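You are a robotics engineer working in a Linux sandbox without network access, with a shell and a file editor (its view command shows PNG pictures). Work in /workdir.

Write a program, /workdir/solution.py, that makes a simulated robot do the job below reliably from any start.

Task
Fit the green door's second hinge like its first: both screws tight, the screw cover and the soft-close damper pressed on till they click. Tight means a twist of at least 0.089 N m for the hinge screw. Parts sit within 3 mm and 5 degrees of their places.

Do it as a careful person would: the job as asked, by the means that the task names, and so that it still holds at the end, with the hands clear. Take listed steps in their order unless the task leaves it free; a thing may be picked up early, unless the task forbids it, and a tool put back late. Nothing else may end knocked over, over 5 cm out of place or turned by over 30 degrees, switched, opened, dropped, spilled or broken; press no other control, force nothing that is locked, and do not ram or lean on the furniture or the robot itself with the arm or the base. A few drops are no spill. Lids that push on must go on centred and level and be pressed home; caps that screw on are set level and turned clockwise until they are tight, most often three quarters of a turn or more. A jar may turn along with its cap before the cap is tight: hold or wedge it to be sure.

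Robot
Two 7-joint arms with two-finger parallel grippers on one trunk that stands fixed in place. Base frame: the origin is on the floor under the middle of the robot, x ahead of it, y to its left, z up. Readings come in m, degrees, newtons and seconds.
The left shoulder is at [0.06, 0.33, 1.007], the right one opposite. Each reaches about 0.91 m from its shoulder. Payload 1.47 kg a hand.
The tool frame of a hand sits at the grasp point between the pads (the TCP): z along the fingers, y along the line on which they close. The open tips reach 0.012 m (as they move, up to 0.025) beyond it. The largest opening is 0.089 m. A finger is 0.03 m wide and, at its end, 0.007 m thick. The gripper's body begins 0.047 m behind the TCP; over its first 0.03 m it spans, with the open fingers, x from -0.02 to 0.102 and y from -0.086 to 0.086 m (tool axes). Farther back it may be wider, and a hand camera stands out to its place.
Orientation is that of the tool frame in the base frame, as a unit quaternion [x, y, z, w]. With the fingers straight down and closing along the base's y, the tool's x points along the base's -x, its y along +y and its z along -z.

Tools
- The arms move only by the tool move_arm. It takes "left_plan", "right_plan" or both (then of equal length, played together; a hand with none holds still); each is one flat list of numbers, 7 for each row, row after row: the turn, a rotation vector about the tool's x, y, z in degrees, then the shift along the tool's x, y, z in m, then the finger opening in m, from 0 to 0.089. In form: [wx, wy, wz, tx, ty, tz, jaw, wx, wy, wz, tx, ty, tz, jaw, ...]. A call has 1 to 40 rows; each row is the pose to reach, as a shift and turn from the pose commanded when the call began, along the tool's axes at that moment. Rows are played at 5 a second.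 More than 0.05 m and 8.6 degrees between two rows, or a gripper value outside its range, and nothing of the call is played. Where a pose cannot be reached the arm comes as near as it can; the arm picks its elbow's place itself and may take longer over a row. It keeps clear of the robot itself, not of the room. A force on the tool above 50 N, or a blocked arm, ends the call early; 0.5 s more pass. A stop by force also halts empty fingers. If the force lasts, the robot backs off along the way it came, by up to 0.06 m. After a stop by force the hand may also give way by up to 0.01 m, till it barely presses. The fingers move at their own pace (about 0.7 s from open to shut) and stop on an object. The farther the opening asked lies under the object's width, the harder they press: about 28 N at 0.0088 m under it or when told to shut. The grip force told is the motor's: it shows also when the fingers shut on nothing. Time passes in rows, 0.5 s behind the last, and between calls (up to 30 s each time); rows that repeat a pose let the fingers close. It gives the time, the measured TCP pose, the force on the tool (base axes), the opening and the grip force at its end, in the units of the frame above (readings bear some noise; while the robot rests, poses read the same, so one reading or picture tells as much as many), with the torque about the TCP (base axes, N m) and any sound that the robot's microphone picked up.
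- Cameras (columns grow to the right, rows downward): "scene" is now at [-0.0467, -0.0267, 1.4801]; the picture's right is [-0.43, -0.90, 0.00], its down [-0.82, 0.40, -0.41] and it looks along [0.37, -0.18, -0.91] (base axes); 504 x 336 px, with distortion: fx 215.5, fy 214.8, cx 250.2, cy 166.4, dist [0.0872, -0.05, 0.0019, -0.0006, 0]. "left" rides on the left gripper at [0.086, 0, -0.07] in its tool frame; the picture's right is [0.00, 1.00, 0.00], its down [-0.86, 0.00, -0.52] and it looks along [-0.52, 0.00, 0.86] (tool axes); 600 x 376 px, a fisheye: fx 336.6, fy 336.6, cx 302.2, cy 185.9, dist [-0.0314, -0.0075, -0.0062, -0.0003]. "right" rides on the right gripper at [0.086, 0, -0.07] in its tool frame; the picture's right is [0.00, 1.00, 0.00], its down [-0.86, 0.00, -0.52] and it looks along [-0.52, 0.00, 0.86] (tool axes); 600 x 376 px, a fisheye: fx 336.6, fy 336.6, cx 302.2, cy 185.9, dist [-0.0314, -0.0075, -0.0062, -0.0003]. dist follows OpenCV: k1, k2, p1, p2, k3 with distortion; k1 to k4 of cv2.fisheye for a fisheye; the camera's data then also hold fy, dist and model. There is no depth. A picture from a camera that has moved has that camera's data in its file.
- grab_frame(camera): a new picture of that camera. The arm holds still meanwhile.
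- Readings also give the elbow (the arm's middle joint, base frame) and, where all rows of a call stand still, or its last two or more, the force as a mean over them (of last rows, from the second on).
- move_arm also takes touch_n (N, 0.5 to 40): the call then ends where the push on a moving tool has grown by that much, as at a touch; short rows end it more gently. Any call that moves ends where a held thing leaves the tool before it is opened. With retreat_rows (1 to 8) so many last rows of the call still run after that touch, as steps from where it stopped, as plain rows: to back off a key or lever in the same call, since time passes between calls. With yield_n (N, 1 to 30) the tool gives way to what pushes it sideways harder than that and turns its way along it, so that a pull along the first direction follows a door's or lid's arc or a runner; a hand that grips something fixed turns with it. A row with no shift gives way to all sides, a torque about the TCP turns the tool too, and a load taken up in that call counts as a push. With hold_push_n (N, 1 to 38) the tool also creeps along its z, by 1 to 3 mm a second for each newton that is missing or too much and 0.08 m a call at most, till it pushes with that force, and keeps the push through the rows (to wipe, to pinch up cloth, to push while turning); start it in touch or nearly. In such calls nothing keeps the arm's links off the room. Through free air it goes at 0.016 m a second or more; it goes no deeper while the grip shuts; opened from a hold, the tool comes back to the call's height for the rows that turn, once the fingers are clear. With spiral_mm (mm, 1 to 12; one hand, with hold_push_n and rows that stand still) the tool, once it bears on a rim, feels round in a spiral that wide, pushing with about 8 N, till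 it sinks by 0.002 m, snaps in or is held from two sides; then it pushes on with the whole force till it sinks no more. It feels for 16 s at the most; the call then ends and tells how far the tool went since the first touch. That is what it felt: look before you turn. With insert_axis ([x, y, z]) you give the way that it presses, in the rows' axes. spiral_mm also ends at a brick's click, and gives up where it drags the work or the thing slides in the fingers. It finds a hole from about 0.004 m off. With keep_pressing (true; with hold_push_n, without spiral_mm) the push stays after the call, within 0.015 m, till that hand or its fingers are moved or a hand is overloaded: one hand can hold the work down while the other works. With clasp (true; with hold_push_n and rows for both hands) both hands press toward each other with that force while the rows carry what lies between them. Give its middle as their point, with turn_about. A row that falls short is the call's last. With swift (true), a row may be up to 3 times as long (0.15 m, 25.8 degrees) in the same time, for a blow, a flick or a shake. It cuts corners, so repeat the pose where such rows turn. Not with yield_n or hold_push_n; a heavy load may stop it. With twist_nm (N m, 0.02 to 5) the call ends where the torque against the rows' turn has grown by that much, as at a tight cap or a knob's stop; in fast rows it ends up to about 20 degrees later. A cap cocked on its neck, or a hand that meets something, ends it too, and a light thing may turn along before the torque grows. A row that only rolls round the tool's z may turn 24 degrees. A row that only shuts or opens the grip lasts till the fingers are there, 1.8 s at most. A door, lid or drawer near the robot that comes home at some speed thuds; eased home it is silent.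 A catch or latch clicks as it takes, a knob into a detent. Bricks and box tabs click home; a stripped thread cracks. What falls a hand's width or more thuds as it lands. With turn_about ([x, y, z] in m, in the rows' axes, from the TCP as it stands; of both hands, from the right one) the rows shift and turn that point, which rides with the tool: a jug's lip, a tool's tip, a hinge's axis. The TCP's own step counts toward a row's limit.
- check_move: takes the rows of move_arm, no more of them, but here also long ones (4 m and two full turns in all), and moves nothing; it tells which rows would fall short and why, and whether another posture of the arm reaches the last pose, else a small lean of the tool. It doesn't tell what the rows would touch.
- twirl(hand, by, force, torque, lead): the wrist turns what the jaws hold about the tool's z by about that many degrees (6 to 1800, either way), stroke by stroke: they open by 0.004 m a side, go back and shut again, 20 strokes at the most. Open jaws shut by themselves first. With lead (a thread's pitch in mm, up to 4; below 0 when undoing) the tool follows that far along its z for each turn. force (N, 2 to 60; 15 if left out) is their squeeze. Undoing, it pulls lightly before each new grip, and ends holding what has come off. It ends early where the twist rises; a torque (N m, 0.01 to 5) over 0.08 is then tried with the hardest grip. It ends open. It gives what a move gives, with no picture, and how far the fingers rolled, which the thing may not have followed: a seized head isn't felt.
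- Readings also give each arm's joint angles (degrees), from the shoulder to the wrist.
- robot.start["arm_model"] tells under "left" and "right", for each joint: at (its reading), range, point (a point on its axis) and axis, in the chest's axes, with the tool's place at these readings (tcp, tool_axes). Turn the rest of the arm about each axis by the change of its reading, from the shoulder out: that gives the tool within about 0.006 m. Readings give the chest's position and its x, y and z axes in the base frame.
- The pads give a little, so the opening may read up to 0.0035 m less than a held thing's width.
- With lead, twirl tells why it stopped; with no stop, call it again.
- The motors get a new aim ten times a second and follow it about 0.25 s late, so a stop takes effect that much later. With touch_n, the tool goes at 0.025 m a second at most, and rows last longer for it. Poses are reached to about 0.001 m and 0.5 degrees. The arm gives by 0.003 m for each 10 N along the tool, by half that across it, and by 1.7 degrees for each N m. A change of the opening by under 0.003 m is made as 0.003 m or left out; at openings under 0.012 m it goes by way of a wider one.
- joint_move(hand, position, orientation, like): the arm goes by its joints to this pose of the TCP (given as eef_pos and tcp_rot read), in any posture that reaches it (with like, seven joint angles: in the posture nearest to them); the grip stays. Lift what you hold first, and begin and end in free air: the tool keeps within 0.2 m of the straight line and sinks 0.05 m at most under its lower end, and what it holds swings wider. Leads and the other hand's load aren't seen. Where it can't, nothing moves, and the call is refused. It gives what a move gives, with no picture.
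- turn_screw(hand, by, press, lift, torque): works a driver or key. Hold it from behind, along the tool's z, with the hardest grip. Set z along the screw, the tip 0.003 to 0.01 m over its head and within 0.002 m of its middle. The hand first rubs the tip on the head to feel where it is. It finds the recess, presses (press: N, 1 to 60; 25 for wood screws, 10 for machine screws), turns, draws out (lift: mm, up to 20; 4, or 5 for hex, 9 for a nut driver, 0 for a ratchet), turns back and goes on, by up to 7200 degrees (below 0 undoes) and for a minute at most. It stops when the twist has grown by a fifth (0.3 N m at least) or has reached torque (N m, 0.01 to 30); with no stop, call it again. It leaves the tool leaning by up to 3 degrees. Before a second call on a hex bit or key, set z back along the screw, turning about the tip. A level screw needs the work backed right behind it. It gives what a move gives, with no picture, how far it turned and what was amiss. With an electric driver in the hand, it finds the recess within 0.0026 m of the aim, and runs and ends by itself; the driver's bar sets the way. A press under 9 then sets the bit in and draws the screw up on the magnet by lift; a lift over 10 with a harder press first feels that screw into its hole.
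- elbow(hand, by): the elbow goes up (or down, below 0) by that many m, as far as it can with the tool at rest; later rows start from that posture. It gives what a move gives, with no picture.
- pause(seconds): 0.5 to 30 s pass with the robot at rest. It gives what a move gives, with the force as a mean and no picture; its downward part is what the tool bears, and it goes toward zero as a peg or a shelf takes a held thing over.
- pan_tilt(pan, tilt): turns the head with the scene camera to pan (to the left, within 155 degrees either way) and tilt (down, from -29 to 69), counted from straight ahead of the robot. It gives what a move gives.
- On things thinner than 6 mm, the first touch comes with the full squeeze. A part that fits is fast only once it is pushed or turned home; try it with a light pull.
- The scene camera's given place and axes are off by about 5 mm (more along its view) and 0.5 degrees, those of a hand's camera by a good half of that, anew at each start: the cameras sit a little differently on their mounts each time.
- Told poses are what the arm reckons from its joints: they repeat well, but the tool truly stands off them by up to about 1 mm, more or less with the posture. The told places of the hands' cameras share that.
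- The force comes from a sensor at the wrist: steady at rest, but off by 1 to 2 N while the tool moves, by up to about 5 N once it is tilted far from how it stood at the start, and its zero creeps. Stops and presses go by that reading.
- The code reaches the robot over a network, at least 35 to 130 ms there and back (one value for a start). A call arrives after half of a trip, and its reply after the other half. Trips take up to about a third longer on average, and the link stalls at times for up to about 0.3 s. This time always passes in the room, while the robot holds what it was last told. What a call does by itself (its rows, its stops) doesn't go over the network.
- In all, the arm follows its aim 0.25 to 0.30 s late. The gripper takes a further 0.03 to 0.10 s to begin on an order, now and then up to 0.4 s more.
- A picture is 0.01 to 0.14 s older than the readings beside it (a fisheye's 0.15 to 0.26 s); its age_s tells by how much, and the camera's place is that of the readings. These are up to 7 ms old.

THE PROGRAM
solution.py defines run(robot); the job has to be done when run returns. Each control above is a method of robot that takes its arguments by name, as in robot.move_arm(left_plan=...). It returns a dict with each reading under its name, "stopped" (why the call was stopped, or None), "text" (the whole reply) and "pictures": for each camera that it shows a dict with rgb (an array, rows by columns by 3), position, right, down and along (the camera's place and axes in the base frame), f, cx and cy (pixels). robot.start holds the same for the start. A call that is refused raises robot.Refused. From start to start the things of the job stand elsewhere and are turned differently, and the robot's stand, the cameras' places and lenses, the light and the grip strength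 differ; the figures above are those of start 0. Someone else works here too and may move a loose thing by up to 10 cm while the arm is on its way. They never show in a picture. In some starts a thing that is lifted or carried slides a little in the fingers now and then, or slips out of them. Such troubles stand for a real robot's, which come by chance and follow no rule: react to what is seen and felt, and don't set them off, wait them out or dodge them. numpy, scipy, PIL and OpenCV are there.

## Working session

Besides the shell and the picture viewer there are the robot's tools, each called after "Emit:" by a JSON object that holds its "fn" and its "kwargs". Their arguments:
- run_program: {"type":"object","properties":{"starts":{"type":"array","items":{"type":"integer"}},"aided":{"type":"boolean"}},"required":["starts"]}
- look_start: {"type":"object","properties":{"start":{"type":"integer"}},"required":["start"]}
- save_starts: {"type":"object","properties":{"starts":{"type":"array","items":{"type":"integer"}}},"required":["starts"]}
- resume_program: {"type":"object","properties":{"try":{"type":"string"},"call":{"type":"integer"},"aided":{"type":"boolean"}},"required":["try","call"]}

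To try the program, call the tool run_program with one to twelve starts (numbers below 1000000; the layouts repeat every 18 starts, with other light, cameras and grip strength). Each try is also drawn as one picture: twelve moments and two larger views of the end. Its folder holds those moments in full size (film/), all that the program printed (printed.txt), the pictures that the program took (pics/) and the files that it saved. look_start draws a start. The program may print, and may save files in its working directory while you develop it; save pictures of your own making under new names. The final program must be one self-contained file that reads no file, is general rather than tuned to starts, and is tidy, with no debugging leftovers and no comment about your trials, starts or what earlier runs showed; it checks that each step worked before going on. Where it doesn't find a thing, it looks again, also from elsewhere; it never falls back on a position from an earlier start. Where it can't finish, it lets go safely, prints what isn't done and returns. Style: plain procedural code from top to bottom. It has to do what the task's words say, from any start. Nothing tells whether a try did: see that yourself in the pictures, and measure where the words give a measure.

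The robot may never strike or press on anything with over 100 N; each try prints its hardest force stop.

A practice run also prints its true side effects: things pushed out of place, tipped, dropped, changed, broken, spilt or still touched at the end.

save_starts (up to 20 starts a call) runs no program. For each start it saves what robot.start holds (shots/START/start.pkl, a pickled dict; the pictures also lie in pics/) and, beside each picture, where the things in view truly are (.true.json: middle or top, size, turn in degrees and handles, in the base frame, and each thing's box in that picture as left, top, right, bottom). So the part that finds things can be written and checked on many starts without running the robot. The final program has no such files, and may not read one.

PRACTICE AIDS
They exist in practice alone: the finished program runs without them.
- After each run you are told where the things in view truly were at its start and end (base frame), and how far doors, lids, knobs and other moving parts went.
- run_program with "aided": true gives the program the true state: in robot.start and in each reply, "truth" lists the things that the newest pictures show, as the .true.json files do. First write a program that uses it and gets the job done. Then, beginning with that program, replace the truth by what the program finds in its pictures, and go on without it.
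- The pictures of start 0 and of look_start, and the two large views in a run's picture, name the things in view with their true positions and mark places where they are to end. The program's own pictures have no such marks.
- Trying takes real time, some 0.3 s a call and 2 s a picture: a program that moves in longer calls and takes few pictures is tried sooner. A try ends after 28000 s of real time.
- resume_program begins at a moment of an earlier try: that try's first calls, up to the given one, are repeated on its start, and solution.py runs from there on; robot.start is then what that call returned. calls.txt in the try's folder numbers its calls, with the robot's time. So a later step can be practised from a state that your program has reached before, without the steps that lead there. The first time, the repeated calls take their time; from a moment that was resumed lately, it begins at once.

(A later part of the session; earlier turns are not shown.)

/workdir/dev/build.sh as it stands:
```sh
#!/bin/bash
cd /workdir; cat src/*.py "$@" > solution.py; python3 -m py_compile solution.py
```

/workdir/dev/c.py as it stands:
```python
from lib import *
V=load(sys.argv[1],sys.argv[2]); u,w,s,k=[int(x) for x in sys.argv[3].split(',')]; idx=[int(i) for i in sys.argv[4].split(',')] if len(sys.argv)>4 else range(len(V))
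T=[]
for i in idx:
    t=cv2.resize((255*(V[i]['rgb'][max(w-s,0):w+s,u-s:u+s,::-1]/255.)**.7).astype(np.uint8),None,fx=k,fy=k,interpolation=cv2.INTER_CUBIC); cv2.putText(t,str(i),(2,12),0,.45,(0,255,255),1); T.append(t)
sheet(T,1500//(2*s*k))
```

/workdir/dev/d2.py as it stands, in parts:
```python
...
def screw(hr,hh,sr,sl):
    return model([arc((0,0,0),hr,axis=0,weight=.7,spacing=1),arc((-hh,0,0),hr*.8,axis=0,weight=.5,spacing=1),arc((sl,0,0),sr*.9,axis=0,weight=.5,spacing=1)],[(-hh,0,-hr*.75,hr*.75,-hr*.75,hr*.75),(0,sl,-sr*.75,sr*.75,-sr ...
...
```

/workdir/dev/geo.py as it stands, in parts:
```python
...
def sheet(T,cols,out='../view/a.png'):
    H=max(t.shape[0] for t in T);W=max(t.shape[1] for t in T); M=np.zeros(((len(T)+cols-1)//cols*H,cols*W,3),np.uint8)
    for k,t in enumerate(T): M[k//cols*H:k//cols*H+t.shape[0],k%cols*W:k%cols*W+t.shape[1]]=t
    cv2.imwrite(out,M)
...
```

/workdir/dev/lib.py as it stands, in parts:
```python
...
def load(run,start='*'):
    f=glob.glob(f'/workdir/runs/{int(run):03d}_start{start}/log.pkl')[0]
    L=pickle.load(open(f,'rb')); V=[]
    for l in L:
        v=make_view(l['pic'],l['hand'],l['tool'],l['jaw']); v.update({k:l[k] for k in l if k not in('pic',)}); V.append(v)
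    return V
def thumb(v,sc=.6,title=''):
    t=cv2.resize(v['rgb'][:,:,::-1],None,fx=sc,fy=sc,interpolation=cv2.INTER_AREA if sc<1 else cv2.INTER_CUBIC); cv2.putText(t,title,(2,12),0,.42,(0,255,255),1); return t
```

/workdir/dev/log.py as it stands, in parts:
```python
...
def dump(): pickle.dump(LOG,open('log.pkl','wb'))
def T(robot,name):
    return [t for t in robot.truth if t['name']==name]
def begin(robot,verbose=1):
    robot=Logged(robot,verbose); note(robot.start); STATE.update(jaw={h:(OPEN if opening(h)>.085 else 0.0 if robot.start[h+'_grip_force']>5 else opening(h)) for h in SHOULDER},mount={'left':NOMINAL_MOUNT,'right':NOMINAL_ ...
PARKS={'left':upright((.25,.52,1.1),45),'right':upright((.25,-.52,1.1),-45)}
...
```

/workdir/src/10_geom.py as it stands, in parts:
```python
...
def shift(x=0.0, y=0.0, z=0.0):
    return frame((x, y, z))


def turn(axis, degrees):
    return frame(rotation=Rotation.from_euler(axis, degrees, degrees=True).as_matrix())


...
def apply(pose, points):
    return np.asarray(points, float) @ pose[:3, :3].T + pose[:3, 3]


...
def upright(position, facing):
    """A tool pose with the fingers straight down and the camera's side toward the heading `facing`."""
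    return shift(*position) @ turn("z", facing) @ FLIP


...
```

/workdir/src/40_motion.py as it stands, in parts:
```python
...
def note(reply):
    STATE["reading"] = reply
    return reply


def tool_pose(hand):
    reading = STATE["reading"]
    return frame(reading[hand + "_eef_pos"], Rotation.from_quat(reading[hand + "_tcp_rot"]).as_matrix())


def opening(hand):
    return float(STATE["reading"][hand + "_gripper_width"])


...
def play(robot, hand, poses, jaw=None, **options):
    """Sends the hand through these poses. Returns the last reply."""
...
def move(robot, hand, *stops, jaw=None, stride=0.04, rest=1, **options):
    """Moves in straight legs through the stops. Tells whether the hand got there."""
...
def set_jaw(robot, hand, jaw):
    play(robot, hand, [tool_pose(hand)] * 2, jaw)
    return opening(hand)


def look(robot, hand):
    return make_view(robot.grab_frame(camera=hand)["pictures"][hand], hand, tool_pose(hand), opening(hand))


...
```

Emit:
{"fn": "resume_program", "kwargs": {"try": "016_start0", "call": 83, "aided": true}}

```text
start 0: the program ran to its end; ended at 102 s after 8 calls; force stops 0; side effects: dh block power is still touched; picture: runs/017_start0/film.png
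truly, at the start (base frame, m): loose cup hinge middle [0.297, -0.238, 0.752], turned -15.0 degrees; hinge screw middle [0.351, -0.068, 0.743], turned -113.0 degrees; hinge screw middle [0.357, -0.134, 0.743], turned -34.0 degrees; hinge screw cover middle [0.274, -0.059, 0.745], turned 12.0 degrees; soft-close damper middle [0.282, 0.062, 0.751], turned 137.0 degrees; electric cross screwdriver middle [0.469, -0.235, 0.899], turned -91.0 degrees; way bar (green end pushed in: it drives in; red: o middle [0.464, -0.235, 0.848], slid to 0.005 (shut -0.005, open 0.005); electric cross screwdriver shaft middle [0.47, -0.235, 0.795], turned to 0.0 degrees (shut 0.0, open 360.0); tool block middle [0.47, -0.235, 0.775], turned -91.0 degrees; hinge leaflet middle [0.709, -0.015, 0.873], turned -90.0 degrees; handover label middle [0.433, 0.335, 0.8], turned -90.0 degrees; label feeder middle [0.473, 0.335, 0.77], turned -90.0 degrees
truly, at the end (base frame, m): loose cup hinge middle [0.388, -0.055, 0.767], turned -90.0 degrees; hinge screw middle [0.391, -0.022, 0.896], turned 61.0 degrees; hinge screw cover middle [0.274, -0.059, 0.745], turned 12.0 degrees; soft-close damper middle [0.282, 0.062, 0.751], turned 137.0 degrees; electric cross screwdriver middle [0.392, -0.022, 1.054], turned -118.0 degrees; way bar (green end pushed in: it drives in; red: o middle [0.387, -0.02, 1.003], slid to 0.005 (shut -0.005, open 0.005); electric cross screwdriver shaft middle [0.392, -0.023, 0.95], turned to 0.0 degrees (shut 0.0, open 360.0); tool block middle [0.469, -0.236, 0.775], turned -91.0 degrees; hinge leaflet middle [0.709, -0.015, 0.873], turned -90.0 degrees; handover label middle [0.433, 0.335, 0.8], turned -90.0 degrees; label feeder middle [0.473, 0.335, 0.77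], turned -90.0 degrees
truly, parts that move: way bar (green end pushed in: it drives in; red: o slides from -5 (shut) to 5 (open) mm: 5 at the start, 5 to 5 on the way, 5 at the end; electric cross screwdriver shaft turns from 0 (shut) to 360 (open) degrees: 0 at the start, 0 to 0 on the way, 0 at the end
#1 t97 move_arm r  p[ 391.9  -22.6 1061.7] f-28 tilt0.1 F[0.  0.3 0.5] T[ 0.02 -0.1   0.  ] jaw41.9 g28 
#2 pic 0 left 
[([0.392, -0.023, 0.876], 0, 62.0)] [([0.392, -0.023, 0.881], 0.0)]
#3 t99 pause r {'seconds': 1} p[ 391.9  -22.6 1061.7] f-28 tilt0.1 F[0.1 0.3 0.4] T[ 0.01 -0.09  0.01] jaw41.9 g28 
#4 t100 move_arm l  p[399.7  -0.3 869.7] f-110 tilt77.7 F[ 0.1  0.3 -0.1] T[-0.01 -0.03  0.01] jaw20.0 g0 
#5 pic 1 left 
[([0.391, -0.022, 0.875], 15, 62.0)] [([0.391, -0.024, 0.88], 0.0)]
#6 t101 move_arm r  p[ 392.1  -22.1 1080.8] f-28 tilt0.0 F[ 0.1 -0.1 -3.2] T[ 0.03 -0.01  0.  ] jaw41.9 g27 
#7 pic 2 left 
[([0.391, -0.022, 0.896], 14, 61.0)] [([0.391, -0.023, 0.901], 0.0)]
#8 pic 3 right
```

```bash
cd /workdir
cat > dev/ex4.py <<'E'
def run(robot):
    robot=begin(robot,1)
    try: go(robot)
    finally: dump()
def go(robot):
    def tr(): print([(t['centre'],t['tilt'],t['yaw']) for t in T(robot,'hinge screw')])
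    h='right'
    move(robot,h,upright((.43,-.055,1.05),0),upright((.35,-.38,1.05),0),jaw=.018)
    h='left'
    S=shift(.35349,-.13489,.7441)@turn('z',20.3); c=apply(S,[.0185,0,0]); f=20.3-180
    move(robot,h,upright((.36,.1,1.0),-120),upright((c[0],c[1],.78),f),jaw=.02)
    move(robot,h,upright((c[0],c[1],.76),f),touch_n=2)
    move(robot,h,shift(0,0,.0008)@tool_pose(h))
    set_jaw(robot,h,0); look(robot,h)
    A=upright((.40,0,.87),-110)
    move(robot,h,upright((c[0],c[1],.87),f),A,A@turn('y',78)); look(robot,h); tr()
    top=np.array(T(robot,'hinge screw')[-1]['centre'])+[0,0,.008]
    h='right'; f=-20
    move(robot,h,upright((.38,-.1,1.05),f),upright(top+[0,0,.0253+.02],f)); look(robot,'right'); look(robot,'left')
    move(robot,h,upright(top+[0,0,.0253-.0045],f),touch_n=2); look(robot,'right'); look(robot,'left'); tr()
    set_jaw(robot,h,0); look(robot,'right'); look(robot,'left'); tr()
    set_jaw(robot,'left',.02); tr()
    move(robot,h,shift(0,0,.02)@tool_pose(h)); look(robot,'right'); look(robot,'left'); tr()
    move(robot,'left',tool_pose('left')@shift(0,0,-.06),upright((.35,.2,.97),-110),PARKS['left'])
    move(robot,h,upright((.4242,-.0775,.764+.012+.0253+.008),0)); look(robot,'right'); tr()
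E
dev/build.sh dev/log.py dev/ex4.py
```

```text
(no output)
```

Emit:
{"fn": "resume_program", "kwargs": {"try": "011_start0", "call": 47, "aided": true}}

```text
start 0: the program ran to its end; ended at 90 s after 24 calls; force stops 0; side effects: none; picture: runs/018_start0/film.png
truly, at the start (base frame, m): loose cup hinge middle [0.297, -0.238, 0.752], turned -15.0 degrees; hinge screw middle [0.351, -0.068, 0.743], turned -113.0 degrees; hinge screw middle [0.357, -0.134, 0.743], turned -34.0 degrees; hinge screw cover middle [0.274, -0.059, 0.745], turned 12.0 degrees; soft-close damper middle [0.282, 0.062, 0.751], turned 137.0 degrees; electric cross screwdriver middle [0.469, -0.235, 0.899], turned -91.0 degrees; way bar (green end pushed in: it drives in; red: o middle [0.464, -0.235, 0.848], slid to 0.005 (shut -0.005, open 0.005); electric cross screwdriver shaft middle [0.47, -0.235, 0.795], turned to 0.0 degrees (shut 0.0, open 360.0); tool block middle [0.47, -0.235, 0.775], turned -91.0 degrees; hinge leaflet middle [0.709, -0.015, 0.873], turned -90.0 degrees; handover label middle [0.433, 0.335, 0.8], turned -90.0 degrees; label feeder middle [0.473, 0.335, 0.77], turned -90.0 degrees
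truly, at the end (base frame, m): loose cup hinge middle [0.388, -0.055, 0.767], turned -90.0 degrees; hinge screw middle [0.36, -0.133, 0.743], turned -53.0 degrees; hinge screw cover middle [0.274, -0.059, 0.745], turned 12.0 degrees; soft-close damper middle [0.282, 0.062, 0.751], turned 137.0 degrees; electric cross screwdriver shaft middle [0.47, -0.235, 0.795], turned to 0.0 degrees (shut 0.0, open 360.0); way bar (green end pushed in: it drives in; red: o middle [0.464, -0.235, 0.848], slid to 0.005 (shut -0.005, open 0.005); tool block middle [0.47, -0.235, 0.775], turned -91.0 degrees; electric cross screwdriver middle [0.469, -0.235, 0.899], turned -91.0 degrees; hinge leaflet middle [0.709, -0.015, 0.873], turned -90.0 degrees; handover box right outer wall middle [0.357, 0.497, 0.741], turned to -0.0 degrees (shut 90.0, open 0.0); handover box right wall top middle [0.357, 0.464, 0.741], turned to -0.0 degrees (shut 90.0, open 0.0); handover box right inner wall middle [0.357, 0.432, 0.741], turned to -0.0 degrees (shut 90.0, open 0.0); handover box middle [0.357, 0.61, 0.741], turned -90.0 degrees; handover label middle [0.433, 0.335, 0.8], turned -90.0 degrees; handover box right back ear middle [0.437, 0.508, 0.741], turned to 0.0 degrees (shut 90.0, open 0.0); handover box back wall middle [0.438, 0.61, 0.741], turned to -0.0 degrees (shut 90.0, open 0.0)
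truly, parts that move: way bar (green end pushed in: it drives in; red: o slides from -5 (shut) to 5 (open) mm: 5 at the start, 5 to 5 on the way, 5 at the end; electric cross screwdriver shaft turns from 0 (shut) to 360 (open) degrees: 0 at the start, 0 to 0 on the way, 0 at the end; handover box right front ear turns from 90 (shut) to 0 (open) degrees: -0 at the start, -0 to -0 on the way, -0 at the end; handover box front wall turns from 90 (shut) to 0 (open) degrees: 0 at the start, 0 to 0 on the way, 0 at the end; handover box right outer wall turns from 90 (shut) to 0 (open) degrees: -0 at the start, -0 to -0 on the way, -0 at the end; handover box right wall top turns from 90 (shut) to 0 (open) degrees: -0 at the start, -0 to -0 on the way, -0 at the end; handover box right inner wall turns from 90 (shut) to 0 (open) degrees: -0 at the start, -0 to -0 on the way, -0 at the end; handover box right back ear turns from 90 (shut) to 0 (open) degrees: 0 at the start, 0 to 0 on the way, 0 at the end
#1 t55 move_arm r  p[ 350.4 -380.  1051.6] f-0 tilt0.3 F[-0.1 -0.1 -0.1] T[ 0.01 -0.02 -0.01] jaw17.6 g0 
#2 t62 move_arm l  p[ 371.5 -128.9  779.6] f-160 tilt0.2 F[ 0.1 -0.1  0.2] T[0.02 0.   0.  ] jaw20.3 g0 
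#3 t63 move_arm l {'touch_n': 2} p[ 371.1 -128.   765. ] f-160 tilt0.2 F[0.1 0.  0.3] T[0.04 0.02 0.  ] jaw20.3 g0 stopped in row 2 (left hand): the force on the tool changed by as much
#4 t64 move_arm l  p[ 371.1 -128.   766.4] f-160 tilt0.2 F[ 0.  -0.3 -0.2] T[0.04 0.   0.  ] jaw20.3 g0 
#5 t66 move_arm l  p[ 371.9 -128.6  768.6] f-160 tilt0.3 F[ 0.6 -0.2  4. ] T[0.   0.06 0.  ] jaw0.0 g20 
#6 pic 0 left 
#7 t71 move_arm l  p[399.2   0.7 867.9] f-110 tilt78.0 F[ 0.1  0.2 -0.1] T[ 0.01 -0.03  0.  ] jaw0.0 g20 
#8 pic 1 left 
[([0.351, -0.068, 0.743], 78, -113.0), ([0.357, -0.138, 0.743], 78, -54.0)]
#9 t75 move_arm r  p[ 357.  -136.9  796.2] f-20 tilt0.1 F[0.  0.1 0.2] T[ 0.   -0.02 -0.01] jaw17.6 g0 
#10 pic 2 right 
#11 pic 3 left 
#12 t77 move_arm r {'touch_n': 2} p[ 357.8 -139.1  772.2] f-20 tilt0.1 F[ 0.1 -0.1  0.3] T[0.04 0.02 0.  ] jaw17.6 g0 
#13 pic 4 right 
#14 pic 5 left 
[([0.351, -0.068, 0.743], 78, -113.0), ([0.357, -0.138, 0.743], 78, -54.0)]
#15 t78 move_arm r  p[ 357.7 -139.   773.1] f-20 tilt0.1 F[-0.6 -0.4  3.4] T[0.02 0.03 0.  ] jaw0.0 g22 
#16 pic 6 right 
#17 pic 7 left 
[([0.351, -0.068, 0.743], 78, -113.0), ([0.359, -0.133, 0.744], 83, -55.0)]
#18 t80 move_arm l  p[398.9   0.4 868. ] f-110 tilt77.9 F[0.2 0.2 0.1] T[ 0.02 -0.03  0.01] jaw20.0 g0 
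[([0.351, -0.068, 0.743], 78, -113.0), ([0.359, -0.133, 0.744], 83, -55.0)]
#19 t81 move_arm r  p[ 357.  -139.1  792. ] f-20 tilt0.2 F[-0.2  0.2 -0.2] T[-0.01 -0.04 -0.01] jaw0.0 g22 stopped in row 2 (right hand): the held thing left the tool; the comma
#20 pic 8 right 
#21 pic 9 left 
[([0.351, -0.068, 0.743], 78, -113.0), ([0.36, -0.133, 0.743], 78, -53.0)]
#22 t88 move_arm l  p[ 249.7  521.2 1099.5] f45 tilt0.1 F[ 0.2 -0.1  0. ] T[ 0.02  0.03 -0.01] jaw20.0 g0 
#23 t90 move_arm r  p[423.6 -78.  809.3] f0 tilt0.1 F[ 0.1 -0.3  0. ] T[ 0.07 -0.02 -0.01] jaw0.0 g23 
#24 pic 10 right 
[([0.36, -0.133, 0.743], 78, -53.0)]
```

```bash
cd /workdir/dev && cat > t.py <<'E'
from lib import *
V=load(18,0); W=load(12,0)
def crop(v,u,w,s,k): return cv2.resize((255*(v['rgb'][w-s:w+s,u-s:u+s,::-1]/255.)**.55).astype(np.uint8),None,fx=k,fy=k,interpolation=cv2.INTER_CUBIC)
sheet([crop(W[6],295,215,48,5),crop(W[7],295,215,48,5),crop(V[0],295,215,48,5),crop(V[4],298,215,48,5),crop(V[6],298,215,48,5),crop(W[11],275,95,48,5)],3)
E
python3 t.py
```

```text
(no output)
```

View /workdir/view/a.png

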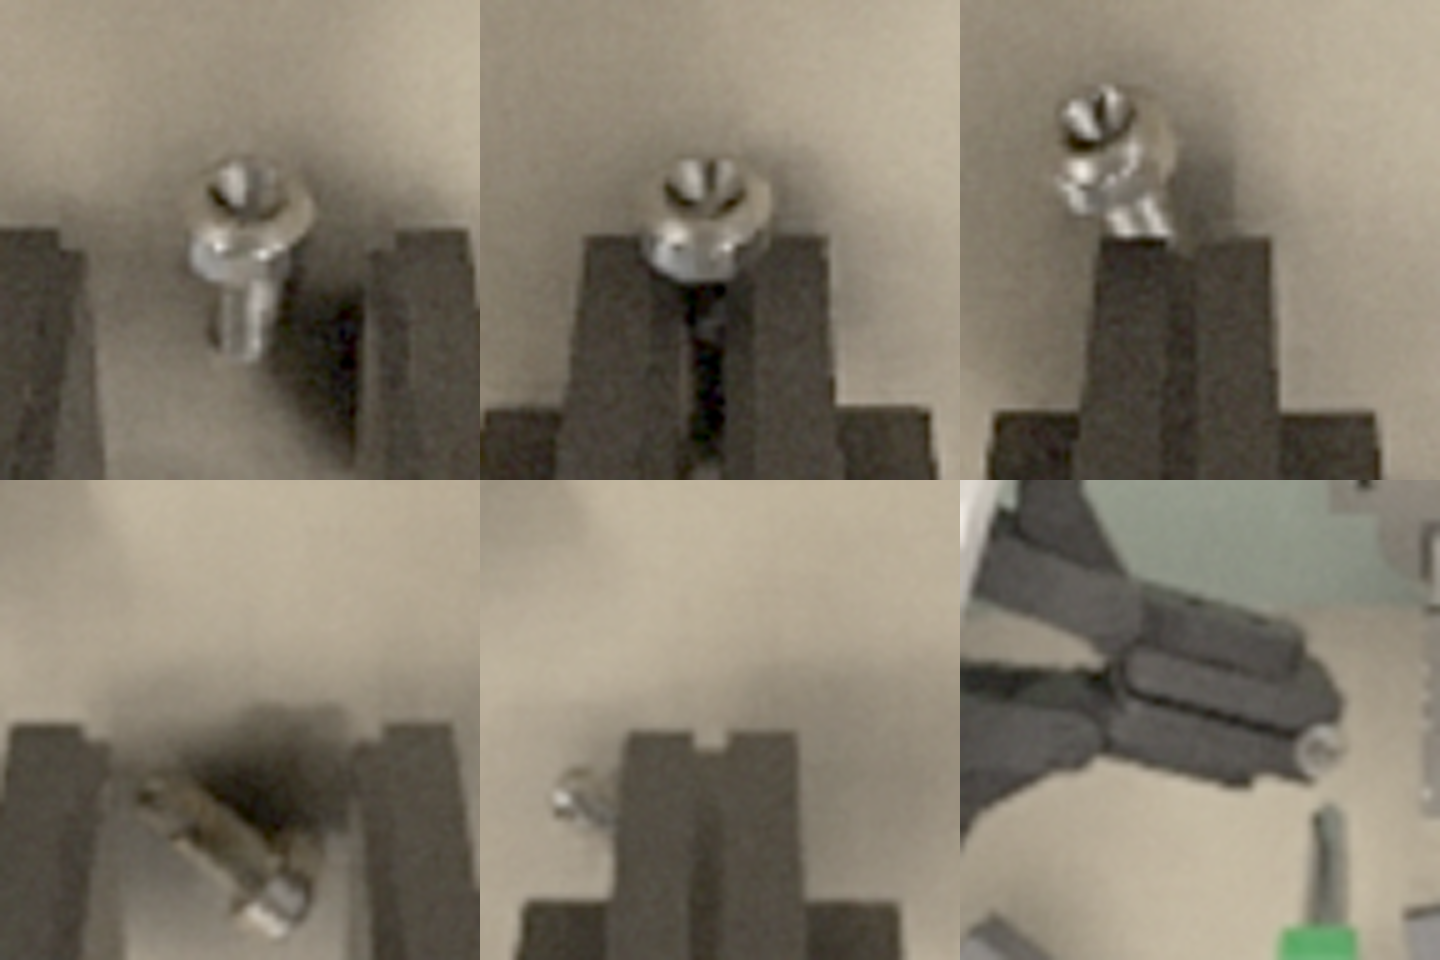

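```bash
cd /workdir
python3 - <<'E'
s=open('dev/ex4.py').read()
s=s.replace("    move(robot,h,shift(0,0,.0008)@tool_pose(h))\n","").replace("jaw=.02)\n    move(robot,h,upright((c[0],c[1],.76)","jaw=.014)\n    move(robot,h,upright((c[0],c[1],.76)")
s=s.replace("h='right'; f=-20","h='right'; f=70\n    if opening('left')<.002: return").replace("top=np.array(T(robot,'hinge screw')[-1]['centre'])","top=np.array(max(t['centre'][::-1] for t in T(robot,'hinge screw'))[::-1])")
s=s.replace("top+[0,0,.0253-.0045]","top+[0,0,.0253-.008]").replace("jaw=.018","jaw=.015").replace("f=70","f=-110")
open('dev/ex4.py','w').write(s)
E
dev/build.sh dev/log.py dev/ex4.py
```

```text
(no output)
```

Emit:
{"fn": "resume_program", "kwargs": {"try": "011_start0", "call": 47, "aided": true}}

```text
start 0: the program ran to its end; ended at 92 s after 23 calls; force stops 0; side effects: dh screw1 is still touched; picture: runs/019_start0/film.png
truly, at the start (base frame, m): loose cup hinge middle [0.297, -0.238, 0.752], turned -15.0 degrees; hinge screw middle [0.351, -0.068, 0.743], turned -113.0 degrees; hinge screw middle [0.357, -0.134, 0.743], turned -34.0 degrees; hinge screw cover middle [0.274, -0.059, 0.745], turned 12.0 degrees; soft-close damper middle [0.282, 0.062, 0.751], turned 137.0 degrees; electric cross screwdriver middle [0.469, -0.235, 0.899], turned -91.0 degrees; way bar (green end pushed in: it drives in; red: o middle [0.464, -0.235, 0.848], slid to 0.005 (shut -0.005, open 0.005); electric cross screwdriver shaft middle [0.47, -0.235, 0.795], turned to 0.0 degrees (shut 0.0, open 360.0); tool block middle [0.47, -0.235, 0.775], turned -91.0 degrees; hinge leaflet middle [0.709, -0.015, 0.873], turned -90.0 degrees; handover label middle [0.433, 0.335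, 0.8], turned -90.0 degrees; label feeder middle [0.473, 0.335, 0.77], turned -90.0 degrees
truly, at the end (base frame, m): loose cup hinge middle [0.388, -0.055, 0.767], turned -90.0 degrees; hinge screw middle [0.351, -0.068, 0.743], turned -113.0 degrees; hinge screw middle [0.424, -0.077, 0.782], turned 176.0 degrees; hinge screw cover middle [0.274, -0.059, 0.745], turned 12.0 degrees; soft-close damper middle [0.282, 0.062, 0.751], turned 137.0 degrees; electric cross screwdriver shaft middle [0.47, -0.235, 0.795], turned to 0.0 degrees (shut 0.0, open 360.0); way bar (green end pushed in: it drives in; red: o middle [0.464, -0.235, 0.848], slid to 0.005 (shut -0.005, open 0.005); tool block middle [0.47, -0.235, 0.775], turned -91.0 degrees; electric cross screwdriver middle [0.469, -0.235, 0.899], turned -91.0 degrees; hinge leaflet middle [0.709, -0.015, 0.873], turned -90.0 degrees; handover box right outer wall middle [0.357, 0.497, 0.741], turned to -0.0 degrees (shut 90.0, open 0.0); handover box right wall top middle [0.357, 0.464, 0.741], turned to -0.0 degrees (shut 90.0, open 0.0); handover box right inner wall middle [0.357, 0.432, 0.741], turned to -0.0 degrees (shut 90.0, open 0.0); handover box middle [0.357, 0.61, 0.741], turned -90.0 degrees; handover label middle [0.433, 0.335, 0.8], turned -90.0 degrees; handover box right back ear middle [0.437, 0.508, 0.741], turned to 0.0 degrees (shut 90.0, open 0.0)
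truly, parts that move: way bar (green end pushed in: it drives in; red: o slides from -5 (shut) to 5 (open) mm: 5 at the start, 5 to 5 on the way, 5 at the end; electric cross screwdriver shaft turns from 0 (shut) to 360 (open) degrees: 0 at the start, 0 to 0 on the way, 0 at the end; handover box right front ear turns from 90 (shut) to 0 (open) degrees: -0 at the start, -0 to -0 on the way, -0 at the end; handover box front wall turns from 90 (shut) to 0 (open) degrees: 0 at the start, 0 to 0 on the way, 0 at the end; handover box right outer wall turns from 90 (shut) to 0 (open) degrees: -0 at the start, -0 to -0 on the way, -0 at the end; handover box right wall top turns from 90 (shut) to 0 (open) degrees: -0 at the start, -0 to -0 on the way, -0 at the end; handover box right inner wall turns from 90 (shut) to 0 (open) degrees: -0 at the start, -0 to -0 on the way, -0 at the end; handover box right back ear turns from 90 (shut) to 0 (open) degrees: 0 at the start, 0 to 0 on the way, 0 at the end
#1 t55 move_arm r  p[ 350.  -379.7 1050.8] f-0 tilt0.2 F[-0.2 -0.3  0. ] T[ 0.05 -0.04  0.  ] jaw14.4 g0 
#2 t62 move_arm l  p[ 370.9 -128.6  779.2] f-160 tilt0.2 F[ 0.1 -0.2  0.2] T[0.03 0.02 0.  ] jaw14.4 g0 
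#3 t63 move_arm l {'touch_n': 2} p[ 371.1 -128.7  765.2] f-160 tilt0.1 F[0.1 0.1 0.6] T[0.01 0.04 0.  ] jaw14.4 g0 stopped in row 2 (left hand): the force on the tool changed by as much
#4 t64 move_arm l  p[ 371.1 -128.7  765.1] f-160 tilt0.1 F[ 0.2 -0.1  0.1] T[0.01 0.02 0.  ] jaw4.0 g25 
#5 pic 0 left 
#6 t70 move_arm l  p[399.5   0.2 870.2] f-110 tilt78.0 F[0.  0.3 0. ] T[ 0.01 -0.03  0.02] jaw4.0 g26 
#7 pic 1 left 
[([0.351, -0.068, 0.743], 78, -113.0), ([0.392, -0.022, 0.881], 1, 66.0)]
#8 t74 move_arm r  p[391.5 -21.5 934.1] f-110 tilt0.1 F[-0.2  0.   0.2] T[ 0.01 -0.04  0.  ] jaw14.4 g0 
#9 pic 2 right 
#10 pic 3 left 
#11 t76 move_arm r {'touch_n': 2} p[392.7 -23.  907.8] f-110 tilt0.1 F[-0.4 -0.5  1.2] T[ 0.08 -0.05  0.  ] jaw14.4 g0 stopped in row 2 (right hand): the force on the tool changed by as muc
#12 pic 4 right 
#13 pic 5 left 
[([0.351, -0.068, 0.743], 78, -113.0), ([0.392, -0.022, 0.881], 1, 66.0)]
#14 t78 move_arm r  p[392.2 -22.8 907.8] f-110 tilt0.0 F[-2.2  0.5  0.6] T[0.08 0.   0.01] jaw9.2 g28 
#15 pic 6 right 
#16 pic 7 left 
[([0.351, -0.068, 0.743], 78, -113.0), ([0.392, -0.022, 0.881], 1, 66.0)]
#17 t79 move_arm l  p[399.8   0.1 869.8] f-110 tilt77.9 F[0.2 0.4 0. ] T[ 0.   -0.03  0.01] jaw20.0 g0 
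[([0.351, -0.068, 0.743], 78, -113.0), ([0.393, -0.022, 0.881], 1, 66.0)]
#18 t80 move_arm r  p[392.7 -22.4 927.8] f-110 tilt0.1 F[-0.3 -0.1 -0.2] T[ 0.03 -0.05  0.  ] jaw9.2 g28 
#19 pic 8 right 
#20 pic 9 left 
[([0.351, -0.068, 0.743], 78, -113.0), ([0.393, -0.021, 0.901], 1, 66.0)]
#21 t88 move_arm l  p[ 249.4  520.7 1099.2] f45 tilt0.2 F[0.1 0.1 0.1] T[-0.02  0.02 -0.01] jaw20.0 g0 
#22 t92 move_arm r  p[424.6 -76.9 808.9] f-0 tilt0.3 F[-0.1  0.1  0.1] T[-0.01 -0.04 -0.01] jaw9.2 g28 
#23 pic 10 right 
[([0.351, -0.068, 0.743], 78, -113.0), ([0.424, -0.077, 0.782], 1, 176.0)]
```

```bash
cd /workdir/dev && cat > t.py <<'E'
from lib import *
V=load(19,0)
def crop(v,u,w,s,k): return cv2.resize((255*(v['rgb'][w-s:w+s,u-s:u+s,::-1]/255.)**.55).astype(np.uint8),None,fx=k,fy=k,interpolation=cv2.INTER_CUBIC)
sheet([crop(V[i],295,200,60,3) for i in(0,1,2,3,4,5,6,7,8,9,10)]+[thumb(V[2],.6)],4)
E
python3 t.py
```

```text
(no output)
```

View /workdir/view/a.png

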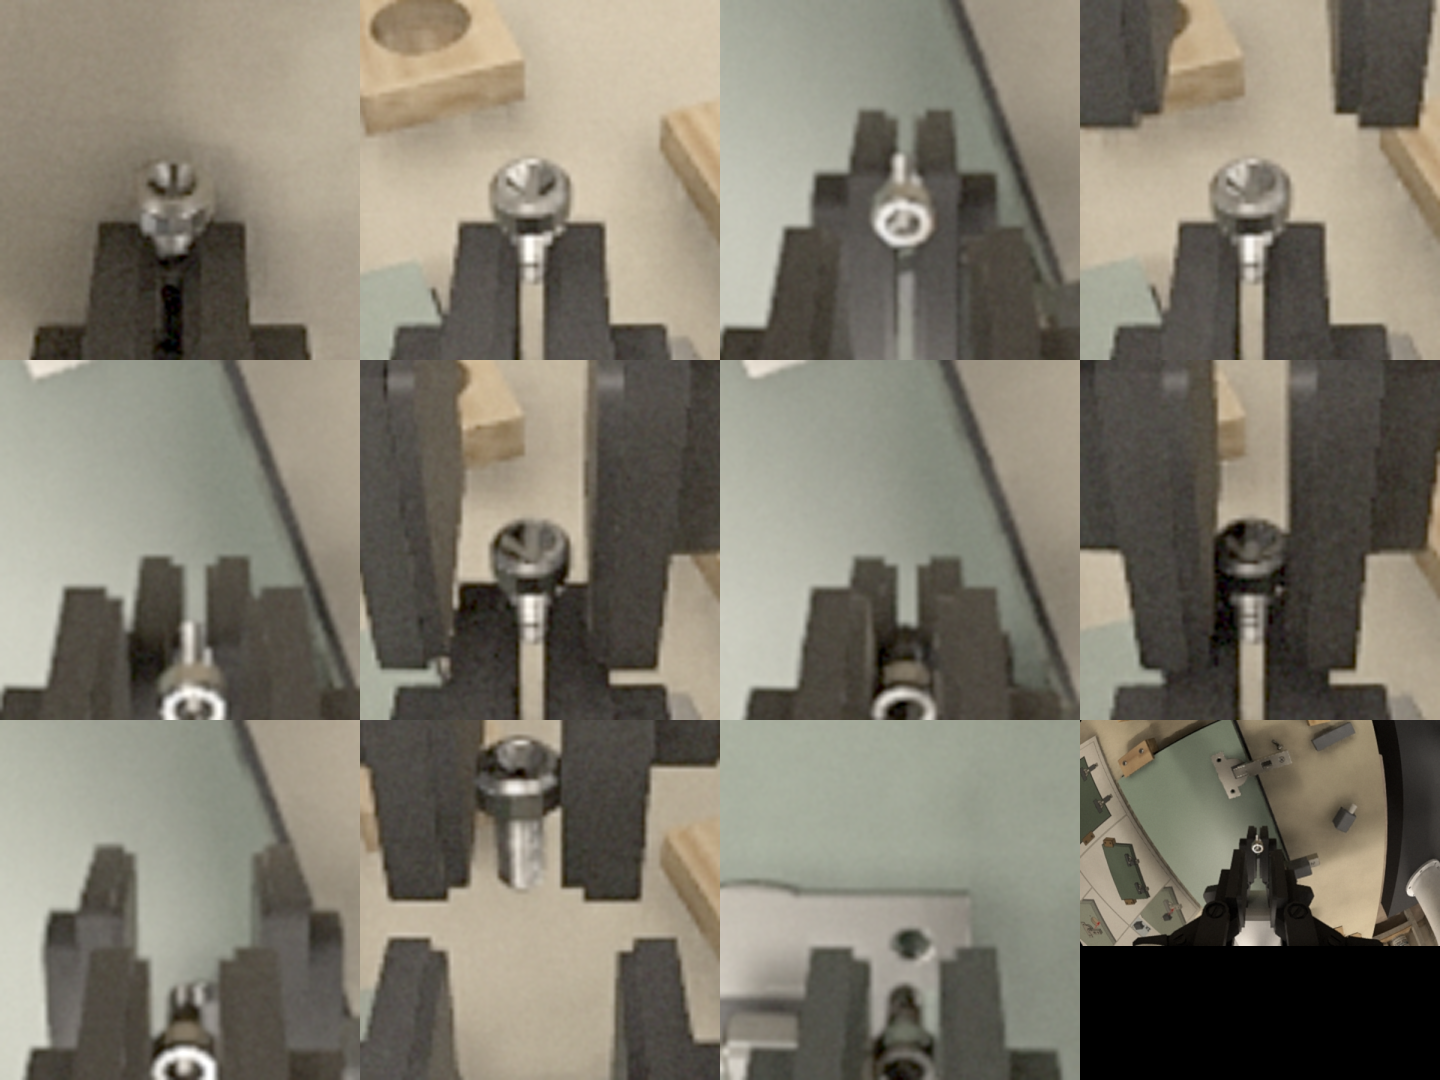

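```bash
cd /workdir
cat > dev/ex4.py <<'E'
def run(robot):
    robot=begin(robot,1)
    try: go(robot)
    finally: dump()
def go(robot):
    h='right'
    def tr(): look(robot,h); print([(t['centre'],t['tilt'],t['yaw']) for t in T(robot,'hinge screw')+T(robot,'loose cup hinge')])
    play(robot,h,[shift(0,0,-.002*k)@tool_pose(h) for k in range(1,11)],touch_n=2); tr()
    play(robot,h,[tool_pose(h)]*10,hold_push_n=3); tr()
    note(robot.twirl(hand=h,by=540,lead=1.8,force=15)); tr()
    move(robot,h,shift(0,0,.025)@tool_pose(h),jaw=.02); tr()
E
dev/build.sh dev/log.py dev/ex4.py
```

```text
(no output)
```

Emit:
{"fn": "resume_program", "kwargs": {"try": "019_start0", "call": 70, "aided": true}}

```text
start 0: the program ran to its end; ended at 134 s after 8 calls; force stops 0; side effects: none; picture: runs/020_start0/film.png
truly, at the start (base frame, m): loose cup hinge middle [0.297, -0.238, 0.752], turned -15.0 degrees; hinge screw middle [0.351, -0.068, 0.743], turned -113.0 degrees; hinge screw middle [0.357, -0.134, 0.743], turned -34.0 degrees; hinge screw cover middle [0.274, -0.059, 0.745], turned 12.0 degrees; soft-close damper middle [0.282, 0.062, 0.751], turned 137.0 degrees; electric cross screwdriver middle [0.469, -0.235, 0.899], turned -91.0 degrees; way bar (green end pushed in: it drives in; red: o middle [0.464, -0.235, 0.848], slid to 0.005 (shut -0.005, open 0.005); electric cross screwdriver shaft middle [0.47, -0.235, 0.795], turned to 0.0 degrees (shut 0.0, open 360.0); tool block middle [0.47, -0.235, 0.775], turned -91.0 degrees; hinge leaflet middle [0.709, -0.015, 0.873], turned -90.0 degrees; handover label middle [0.433, 0.335, 0.8], turned -90.0 degrees; label feeder middle [0.473, 0.335, 0.77], turned -90.0 degrees
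truly, at the end (base frame, m): loose cup hinge middle [0.388, -0.054, 0.767], turned -91.0 degrees; hinge screw middle [0.351, -0.068, 0.743], turned -113.0 degrees; hinge screw middle [0.424, -0.078, 0.767], turned -14.0 degrees; hinge screw cover middle [0.274, -0.059, 0.745], turned 12.0 degrees; soft-close damper middle [0.282, 0.062, 0.751], turned 137.0 degrees; way bar (green end pushed in: it drives in; red: o middle [0.464, -0.235, 0.848], slid to 0.005 (shut -0.005, open 0.005); electric cross screwdriver shaft middle [0.47, -0.235, 0.795], turned to 0.0 degrees (shut 0.0, open 360.0); tool block middle [0.47, -0.235, 0.775], turned -91.0 degrees; electric cross screwdriver middle [0.469, -0.235, 0.899], turned -91.0 degrees; hinge leaflet middle [0.709, -0.015, 0.873], turned -90.0 degrees; handover box right front ear middle [0.277, 0.508, 0.741], turned to -0.0 degrees (shut 90.0, open 0.0); handover box front wall middle [0.276, 0.61, 0.741], turned to 0.0 degrees (shut 90.0, open 0.0); handover box right outer wall middle [0.357, 0.497, 0.741], turned to -0.0 degrees (shut 90.0, open 0.0); handover box right wall top middle [0.357, 0.464, 0.741], turned to -0.0 degrees (shut 90.0, open 0.0); handover box right inner wall middle [0.357, 0.432, 0.741], turned to -0.0 degrees (shut 90.0, open 0.0); handover box middle [0.357, 0.61, 0.741], turned -90.0 degrees
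truly, parts that move: way bar (green end pushed in: it drives in; red: o slides from -5 (shut) to 5 (open) mm: 5 at the start, 5 to 5 on the way, 5 at the end; electric cross screwdriver shaft turns from 0 (shut) to 360 (open) degrees: 0 at the start, 0 to 0 on the way, 0 at the end; handover box right front ear turns from 90 (shut) to 0 (open) degrees: -0 at the start, -0 to -0 on the way, -0 at the end; handover box front wall turns from 90 (shut) to 0 (open) degrees: 0 at the start, 0 to 0 on the way, 0 at the end; handover box right outer wall turns from 90 (shut) to 0 (open) degrees: -0 at the start, -0 to -0 on the way, -0 at the end; handover box right wall top turns from 90 (shut) to 0 (open) degrees: -0 at the start, -0 to -0 on the way, -0 at the end; handover box right inner wall turns from 90 (shut) to 0 (open) degrees: -0 at the start, -0 to -0 on the way, -0 at the end; handover box right back ear turns from 90 (shut) to 0 (open) degrees: 0 at the start, 0 to 0 on the way, 0 at the end
#1 t94 move_arm r {'touch_n': 2} p[424.5 -77.3 797.5] f-0 tilt0.3 F[-0.2 -0.4  0. ] T[ 0.   -0.04  0.  ] jaw8.8 g28 stopped in row 8 (right hand): the force on the tool changed by as muc
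#2 pic 0 right 
[([0.351, -0.068, 0.743], 78, -113.0), ([0.424, -0.077, 0.771], 0, 174.0), ([0.388, -0.055, 0.767], 0, -90.0)]
#3 t96 move_arm r {'hold_push_n': 3} p[425.  -77.3 796. ] f-0 tilt0.3 F[-1.3 -1.   3.1] T[0.01 0.   0.01] jaw8.8 g28 
#4 pic 1 right 
[([0.351, -0.068, 0.743], 78, -113.0), ([0.424, -0.077, 0.769], 0, 174.0), ([0.388, -0.055, 0.767], 0, -90.0)]
#5 t133 twirl r {'hand': 'right', 'by': 540, 'lead': 1.8, 'force': 15} p[423.6 -77.6 793. ] f-0 tilt0.5 F[0.  0.1 0. ] T[ 0.   -0.03 -0.01] jaw14.8 g0 
     {'fingers rolled': 540.0, 'strokes': 5}
     ['fingers rolled: 540.0', 'strokes: 5']
#6 pic 2 right 
[([0.351, -0.068, 0.743], 78, -113.0), ([0.424, -0.078, 0.767], 0, -14.0), ([0.387, -0.055, 0.766], 5, -90.0)]
#7 t134 move_arm r  p[424.1 -78.5 818.1] f-0 tilt0.5 F[-0.2  0.4 -0.2] T[-0.04 -0.04 -0.01] jaw20.0 g0 
#8 pic 3 right 
[([0.351, -0.068, 0.743], 78, -113.0), ([0.424, -0.078, 0.767], 0, -14.0), ([0.388, -0.054, 0.767], 0, -91.0)]
```

```bash
cd /workdir
cat > dev/ex4.py <<'E'
def run(robot):
    robot=begin(robot,1)
    try: go(robot)
    finally: dump()
def go(robot):
    h='right'
    def tr(): look(robot,h); print([(t['centre'],t['tilt'],t['yaw']) for t in T(robot,'hinge screw')+T(robot,'loose cup hinge')],[(t['pivot'],t['now']) for t in T(robot,'electric cross screwdriver shaft')])
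    move(robot,h,upright((.42,-.078,1.04),0),upright((.469,-.235,1.04),-1),jaw=.07)
    move(robot,h,upright((.469,-.235,.926),-1))
    set_jaw(robot,h,0)
    move(robot,h,upright((.469,-.235,1.02),-1),upright((.4242,-.0775,1.02),0),upright((.4242,-.0775,.961),0)); tr()
    r=note(robot.turn_screw(hand=h,by=3600,press=20,lift=4)); tr(); print(r['text'])
    move(robot,h,shift(0,0,.03)@tool_pose(h)); tr()
E
dev/build.sh dev/log.py dev/ex4.py
```

```text
(no output)
```

Emit:
{"fn": "resume_program", "kwargs": {"try": "020_start0", "call": 78, "aided": true}}

```text
start 0: the program ran to its end; ended at 170 s after 9 calls; force stops 0; side effects: dh block power is still touched; picture: runs/021_start0/film.png
truly, at the start (base frame, m): loose cup hinge middle [0.297, -0.238, 0.752], turned -15.0 degrees; hinge screw middle [0.351, -0.068, 0.743], turned -113.0 degrees; hinge screw middle [0.357, -0.134, 0.743], turned -34.0 degrees; hinge screw cover middle [0.274, -0.059, 0.745], turned 12.0 degrees; soft-close damper middle [0.282, 0.062, 0.751], turned 137.0 degrees; electric cross screwdriver middle [0.469, -0.235, 0.899], turned -91.0 degrees; way bar (green end pushed in: it drives in; red: o middle [0.464, -0.235, 0.848], slid to 0.005 (shut -0.005, open 0.005); electric cross screwdriver shaft middle [0.47, -0.235, 0.795], turned to 0.0 degrees (shut 0.0, open 360.0); tool block middle [0.47, -0.235, 0.775], turned -91.0 degrees; hinge leaflet middle [0.709, -0.015, 0.873], turned -90.0 degrees; handover label middle [0.433, 0.335, 0.8], turned -90.0 degrees; label feeder middle [0.473, 0.335, 0.77], turned -90.0 degrees
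truly, at the end (base frame, m): loose cup hinge middle [0.388, -0.054, 0.767], turned -91.0 degrees; hinge screw middle [0.424, -0.077, 0.76], turned 40.0 degrees; hinge screw cover middle [0.274, -0.059, 0.745], turned 12.0 degrees; soft-close damper middle [0.282, 0.062, 0.751], turned 137.0 degrees; electric cross screwdriver middle [0.423, -0.078, 0.949], turned -89.0 degrees; way bar (green end pushed in: it drives in; red: o middle [0.418, -0.078, 0.899], slid to 0.005 (shut -0.005, open 0.005); electric cross screwdriver shaft middle [0.423, -0.078, 0.845], turned to -1407.4 degrees (shut 0.0, open 360.0); tool block middle [0.469, -0.235, 0.775], turned -91.0 degrees; hinge leaflet middle [0.709, -0.015, 0.873], turned -90.0 degrees; handover box right front ear middle [0.277, 0.508, 0.741], turned to -0.0 degrees (shut 90.0, open 0.0); handover box front wall middle [0.276, 0.61, 0.741], turned to 0.0 degrees (shut 90.0, open 0.0); handover box right outer wall middle [0.357, 0.497, 0.741], turned to -0.0 degrees (shut 90.0, open 0.0); handover box right wall top middle [0.357, 0.464, 0.741], turned to -0.0 degrees (shut 90.0, open 0.0); handover box right inner wall middle [0.357, 0.432, 0.741], turned to -0.0 degrees (shut 90.0, open 0.0); handover box middle [0.357, 0.61, 0.741], turned -90.0 degrees; handover label middle [0.433, 0.335, 0.8], turned -90.0 degrees
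truly, parts that move: way bar (green end pushed in: it drives in; red: o slides from -5 (shut) to 5 (open) mm: 5 at the start, 5 to 5 on the way, 5 at the end; electric cross screwdriver shaft turns from 0 (shut) to 360 (open) degrees: 0 at the start, -1407.4 to 0 on the way, -1407.4 at the end; handover box right front ear turns from 90 (shut) to 0 (open) degrees: -0 at the start, -0 to -0 on the way, -0 at the end; handover box front wall turns from 90 (shut) to 0 (open) degrees: 0 at the start, 0 to 0 on the way, 0 at the end; handover box right outer wall turns from 90 (shut) to 0 (open) degrees: -0 at the start, -0 to -0 on the way, -0 at the end; handover box right wall top turns from 90 (shut) to 0 (open) degrees: -0 at the start, -0 to -0 on the way, -0 at the end; handover box right inner wall turns from 90 (shut) to 0 (open) degrees: -0 at the start, -0 to -0 on the way, -0 at the end
#1 t138 move_arm r  p[ 470.2 -234.4 1039.8] f-1 tilt0.5 F[-0.1  0.2  0.1] T[-0.03 -0.05 -0.01] jaw70.0 g0 
#2 t139 move_arm r  p[ 469.5 -233.9  926.1] f-1 tilt0.1 F[0.  0.7 0. ] T[-0.09 -0.03 -0.01] jaw70.0 g0 
#3 t140 move_arm r  p[ 469.3 -234.1  927.2] f-1 tilt0.3 F[-0.2  0.1 -0.1] T[-0.01 -0.06  0.  ] jaw41.9 g28 
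#4 t143 move_arm r  p[424.3 -77.4 960.8] f0 tilt0.4 F[-0.4  0.  -3.1] T[ 0.   -0.07 -0.01] jaw41.9 g28 
#5 pic 0 right 
[([0.424, -0.078, 0.767], 0, -14.0), ([0.388, -0.054, 0.767], 0, -91.0)] [([0.423, -0.078, 0.78], 0.0)]
#6 t168 turn_screw r {'hand': 'right', 'by': 3600, 'press': 20, 'lift': 4} p[423.4 -78.5 946. ] f2 tilt0.8 F[ 0.2  0.2 -6.1] T[ 0.01 -0.08  0.13] jaw41.9 g28 the twist has grown
     {'heard': 'click', 'turned': 0.0}
     ['heard: click', 'turned: 0.0', 'stopped: the twist has grown']
#7 pic 1 right 
[([0.424, -0.077, 0.76], 0, 40.0), ([0.388, -0.054, 0.767], 0, -91.0)] [([0.424, -0.077, 0.765], -1407.4)]
t: 168.3
left_eef_pos: [0.2494, 0.5204, 1.0993]
left_tcp_rot: [0.925, 0.38, 0.0, 0.002]
left_force: [-0.1, 0.0, 0.0]
left_wrist_torque: [0.0, 0.0, -0.01]
left_gripper_width: 0.02
left_grip_force: 0.0
left_joint angles: [-71.2, -42.5, 16.0, 129.1, 10.9, 92.3, -14.1]
left_elbow: [0.022, 0.1731, 1.257]
right_eef_pos: [0.4234, -0.0785, 0.946]
right_tcp_rot: [1.0, 0.014, 0.003, -0.006]
right_force: [0.2, 0.2, -6.1]
right_wrist_torque: [0.01, -0.08, 0.13]
right_gripper_width: 0.0419
right_grip_force: 27.6
right_joint angles: [-49.3, -23.7, 76.7, 124.3, 26.5, 63.5, 12.3]
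right_elbow: [0.029, -0.2163, 1.28]
chest position: [0.0001, -0.0001, 1.007]
chest axes: [[1.0, 0.0, -0.0001], [0.0, 1.0, 0.0], [0.0001, 0.0, 1.0]]
head pan, tilt: [-25.8, 65.6]
heard: click
turned: 0.0
stopped: the twist has grown
#8 t169 move_arm r  p[423.  -78.4 977.4] f1 tilt0.7 F[ 0.1  0.  -3.4] T[ 0.01 -0.01  0.  ] jaw41.9 g28 
#9 pic 2 right 
[([0.424, -0.077, 0.76], 0, 40.0), ([0.388, -0.054, 0.767], 0, -91.0)] [([0.424, -0.078, 0.796], -1407.4)]
```

```bash
cd /workdir
cat > dev/ex4.py <<'E'
def run(robot):
    robot=begin(robot,1)
    try: go(robot)
    finally: dump()
def go(robot):
    h='right'
    def tr(n): look(robot,h); print([(t['centre'],t['tilt'],t['yaw']) for t in T(robot,n)])
    move(robot,h,upright((.4242,-.0775,1.02),0),upright((.4693,-.2341,1.02),-1),upright((.4693,-.2341,.998),-1)); tr('tool block')
    move(robot,h,upright((.4693,-.2341,.924),-1),touch_n=3); tr('tool block')
    set_jaw(robot,h,.07)
    move(robot,h,upright((.4693,-.2341,1.03),-1),upright((.33,-.059,1.0),102)); tr('electric cross screwdriver')
    n='hinge screw cover'
    move(robot,h,upright((.274,-.059,.80),102),jaw=.072); tr(n)
    move(robot,h,upright((.274,-.059,.74+.0207+.002),102),touch_n=3); set_jaw(robot,h,0); tr(n); z=tool_pose(h)[2,3]-.74
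    move(robot,h,upright((.274,-.059,.84),102),upright((.4242,-.055,.84),0),upright((.4242,-.055,.764+z+.012),0)); tr(n)
    move(robot,h,upright((.4242,-.055,.764+z-.002),0),touch_n=3); tr(n)
    for f in(8,15,22,30):
        r=play(robot,h,[tool_pose(h)]*6,hold_push_n=f,keep_pressing=True); tr(n)
        if r.get('heard'): break
    move(robot,h,shift(0,0,.002)@tool_pose(h)); tr(n)
    set_jaw(robot,h,.072); move(robot,h,shift(0,0,.05)@tool_pose(h)); tr(n)
    n='soft-close damper'
    D=shift(.282,.062,.74)@turn('z',227)@shift(-.0068); f=47; c=D[:3,3]
    move(robot,h,upright((.33,0,.86),20),upright((c[0],c[1],.82),f),jaw=.04); tr(n)
    move(robot,h,upright((c[0],c[1],.74+.0253+.007),f),touch_n=3); set_jaw(robot,h,0); tr(n); z=tool_pose(h)[2,3]-.74
    move(robot,h,upright((c[0],c[1],.86),f),upright((.3737,-.055,.86),180),upright((.3737,-.055,.7739+z+.016),180)); tr(n)
    move(robot,h,upright((.3737,-.055,.7739+z-.002),180),touch_n=3); tr(n)
    for f in(8,15,22,30):
        r=play(robot,h,[tool_pose(h)]*6,hold_push_n=f,keep_pressing=True); tr(n)
        if r.get('heard'): break
    move(robot,h,shift(0,0,.002)@tool_pose(h)); tr(n)
    set_jaw(robot,h,.04); move(robot,h,shift(0,0,.05)@tool_pose(h)); tr(n); tr('loose cup hinge')
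E
dev/build.sh dev/log.py dev/ex4.py
```

```text
(no output)
```

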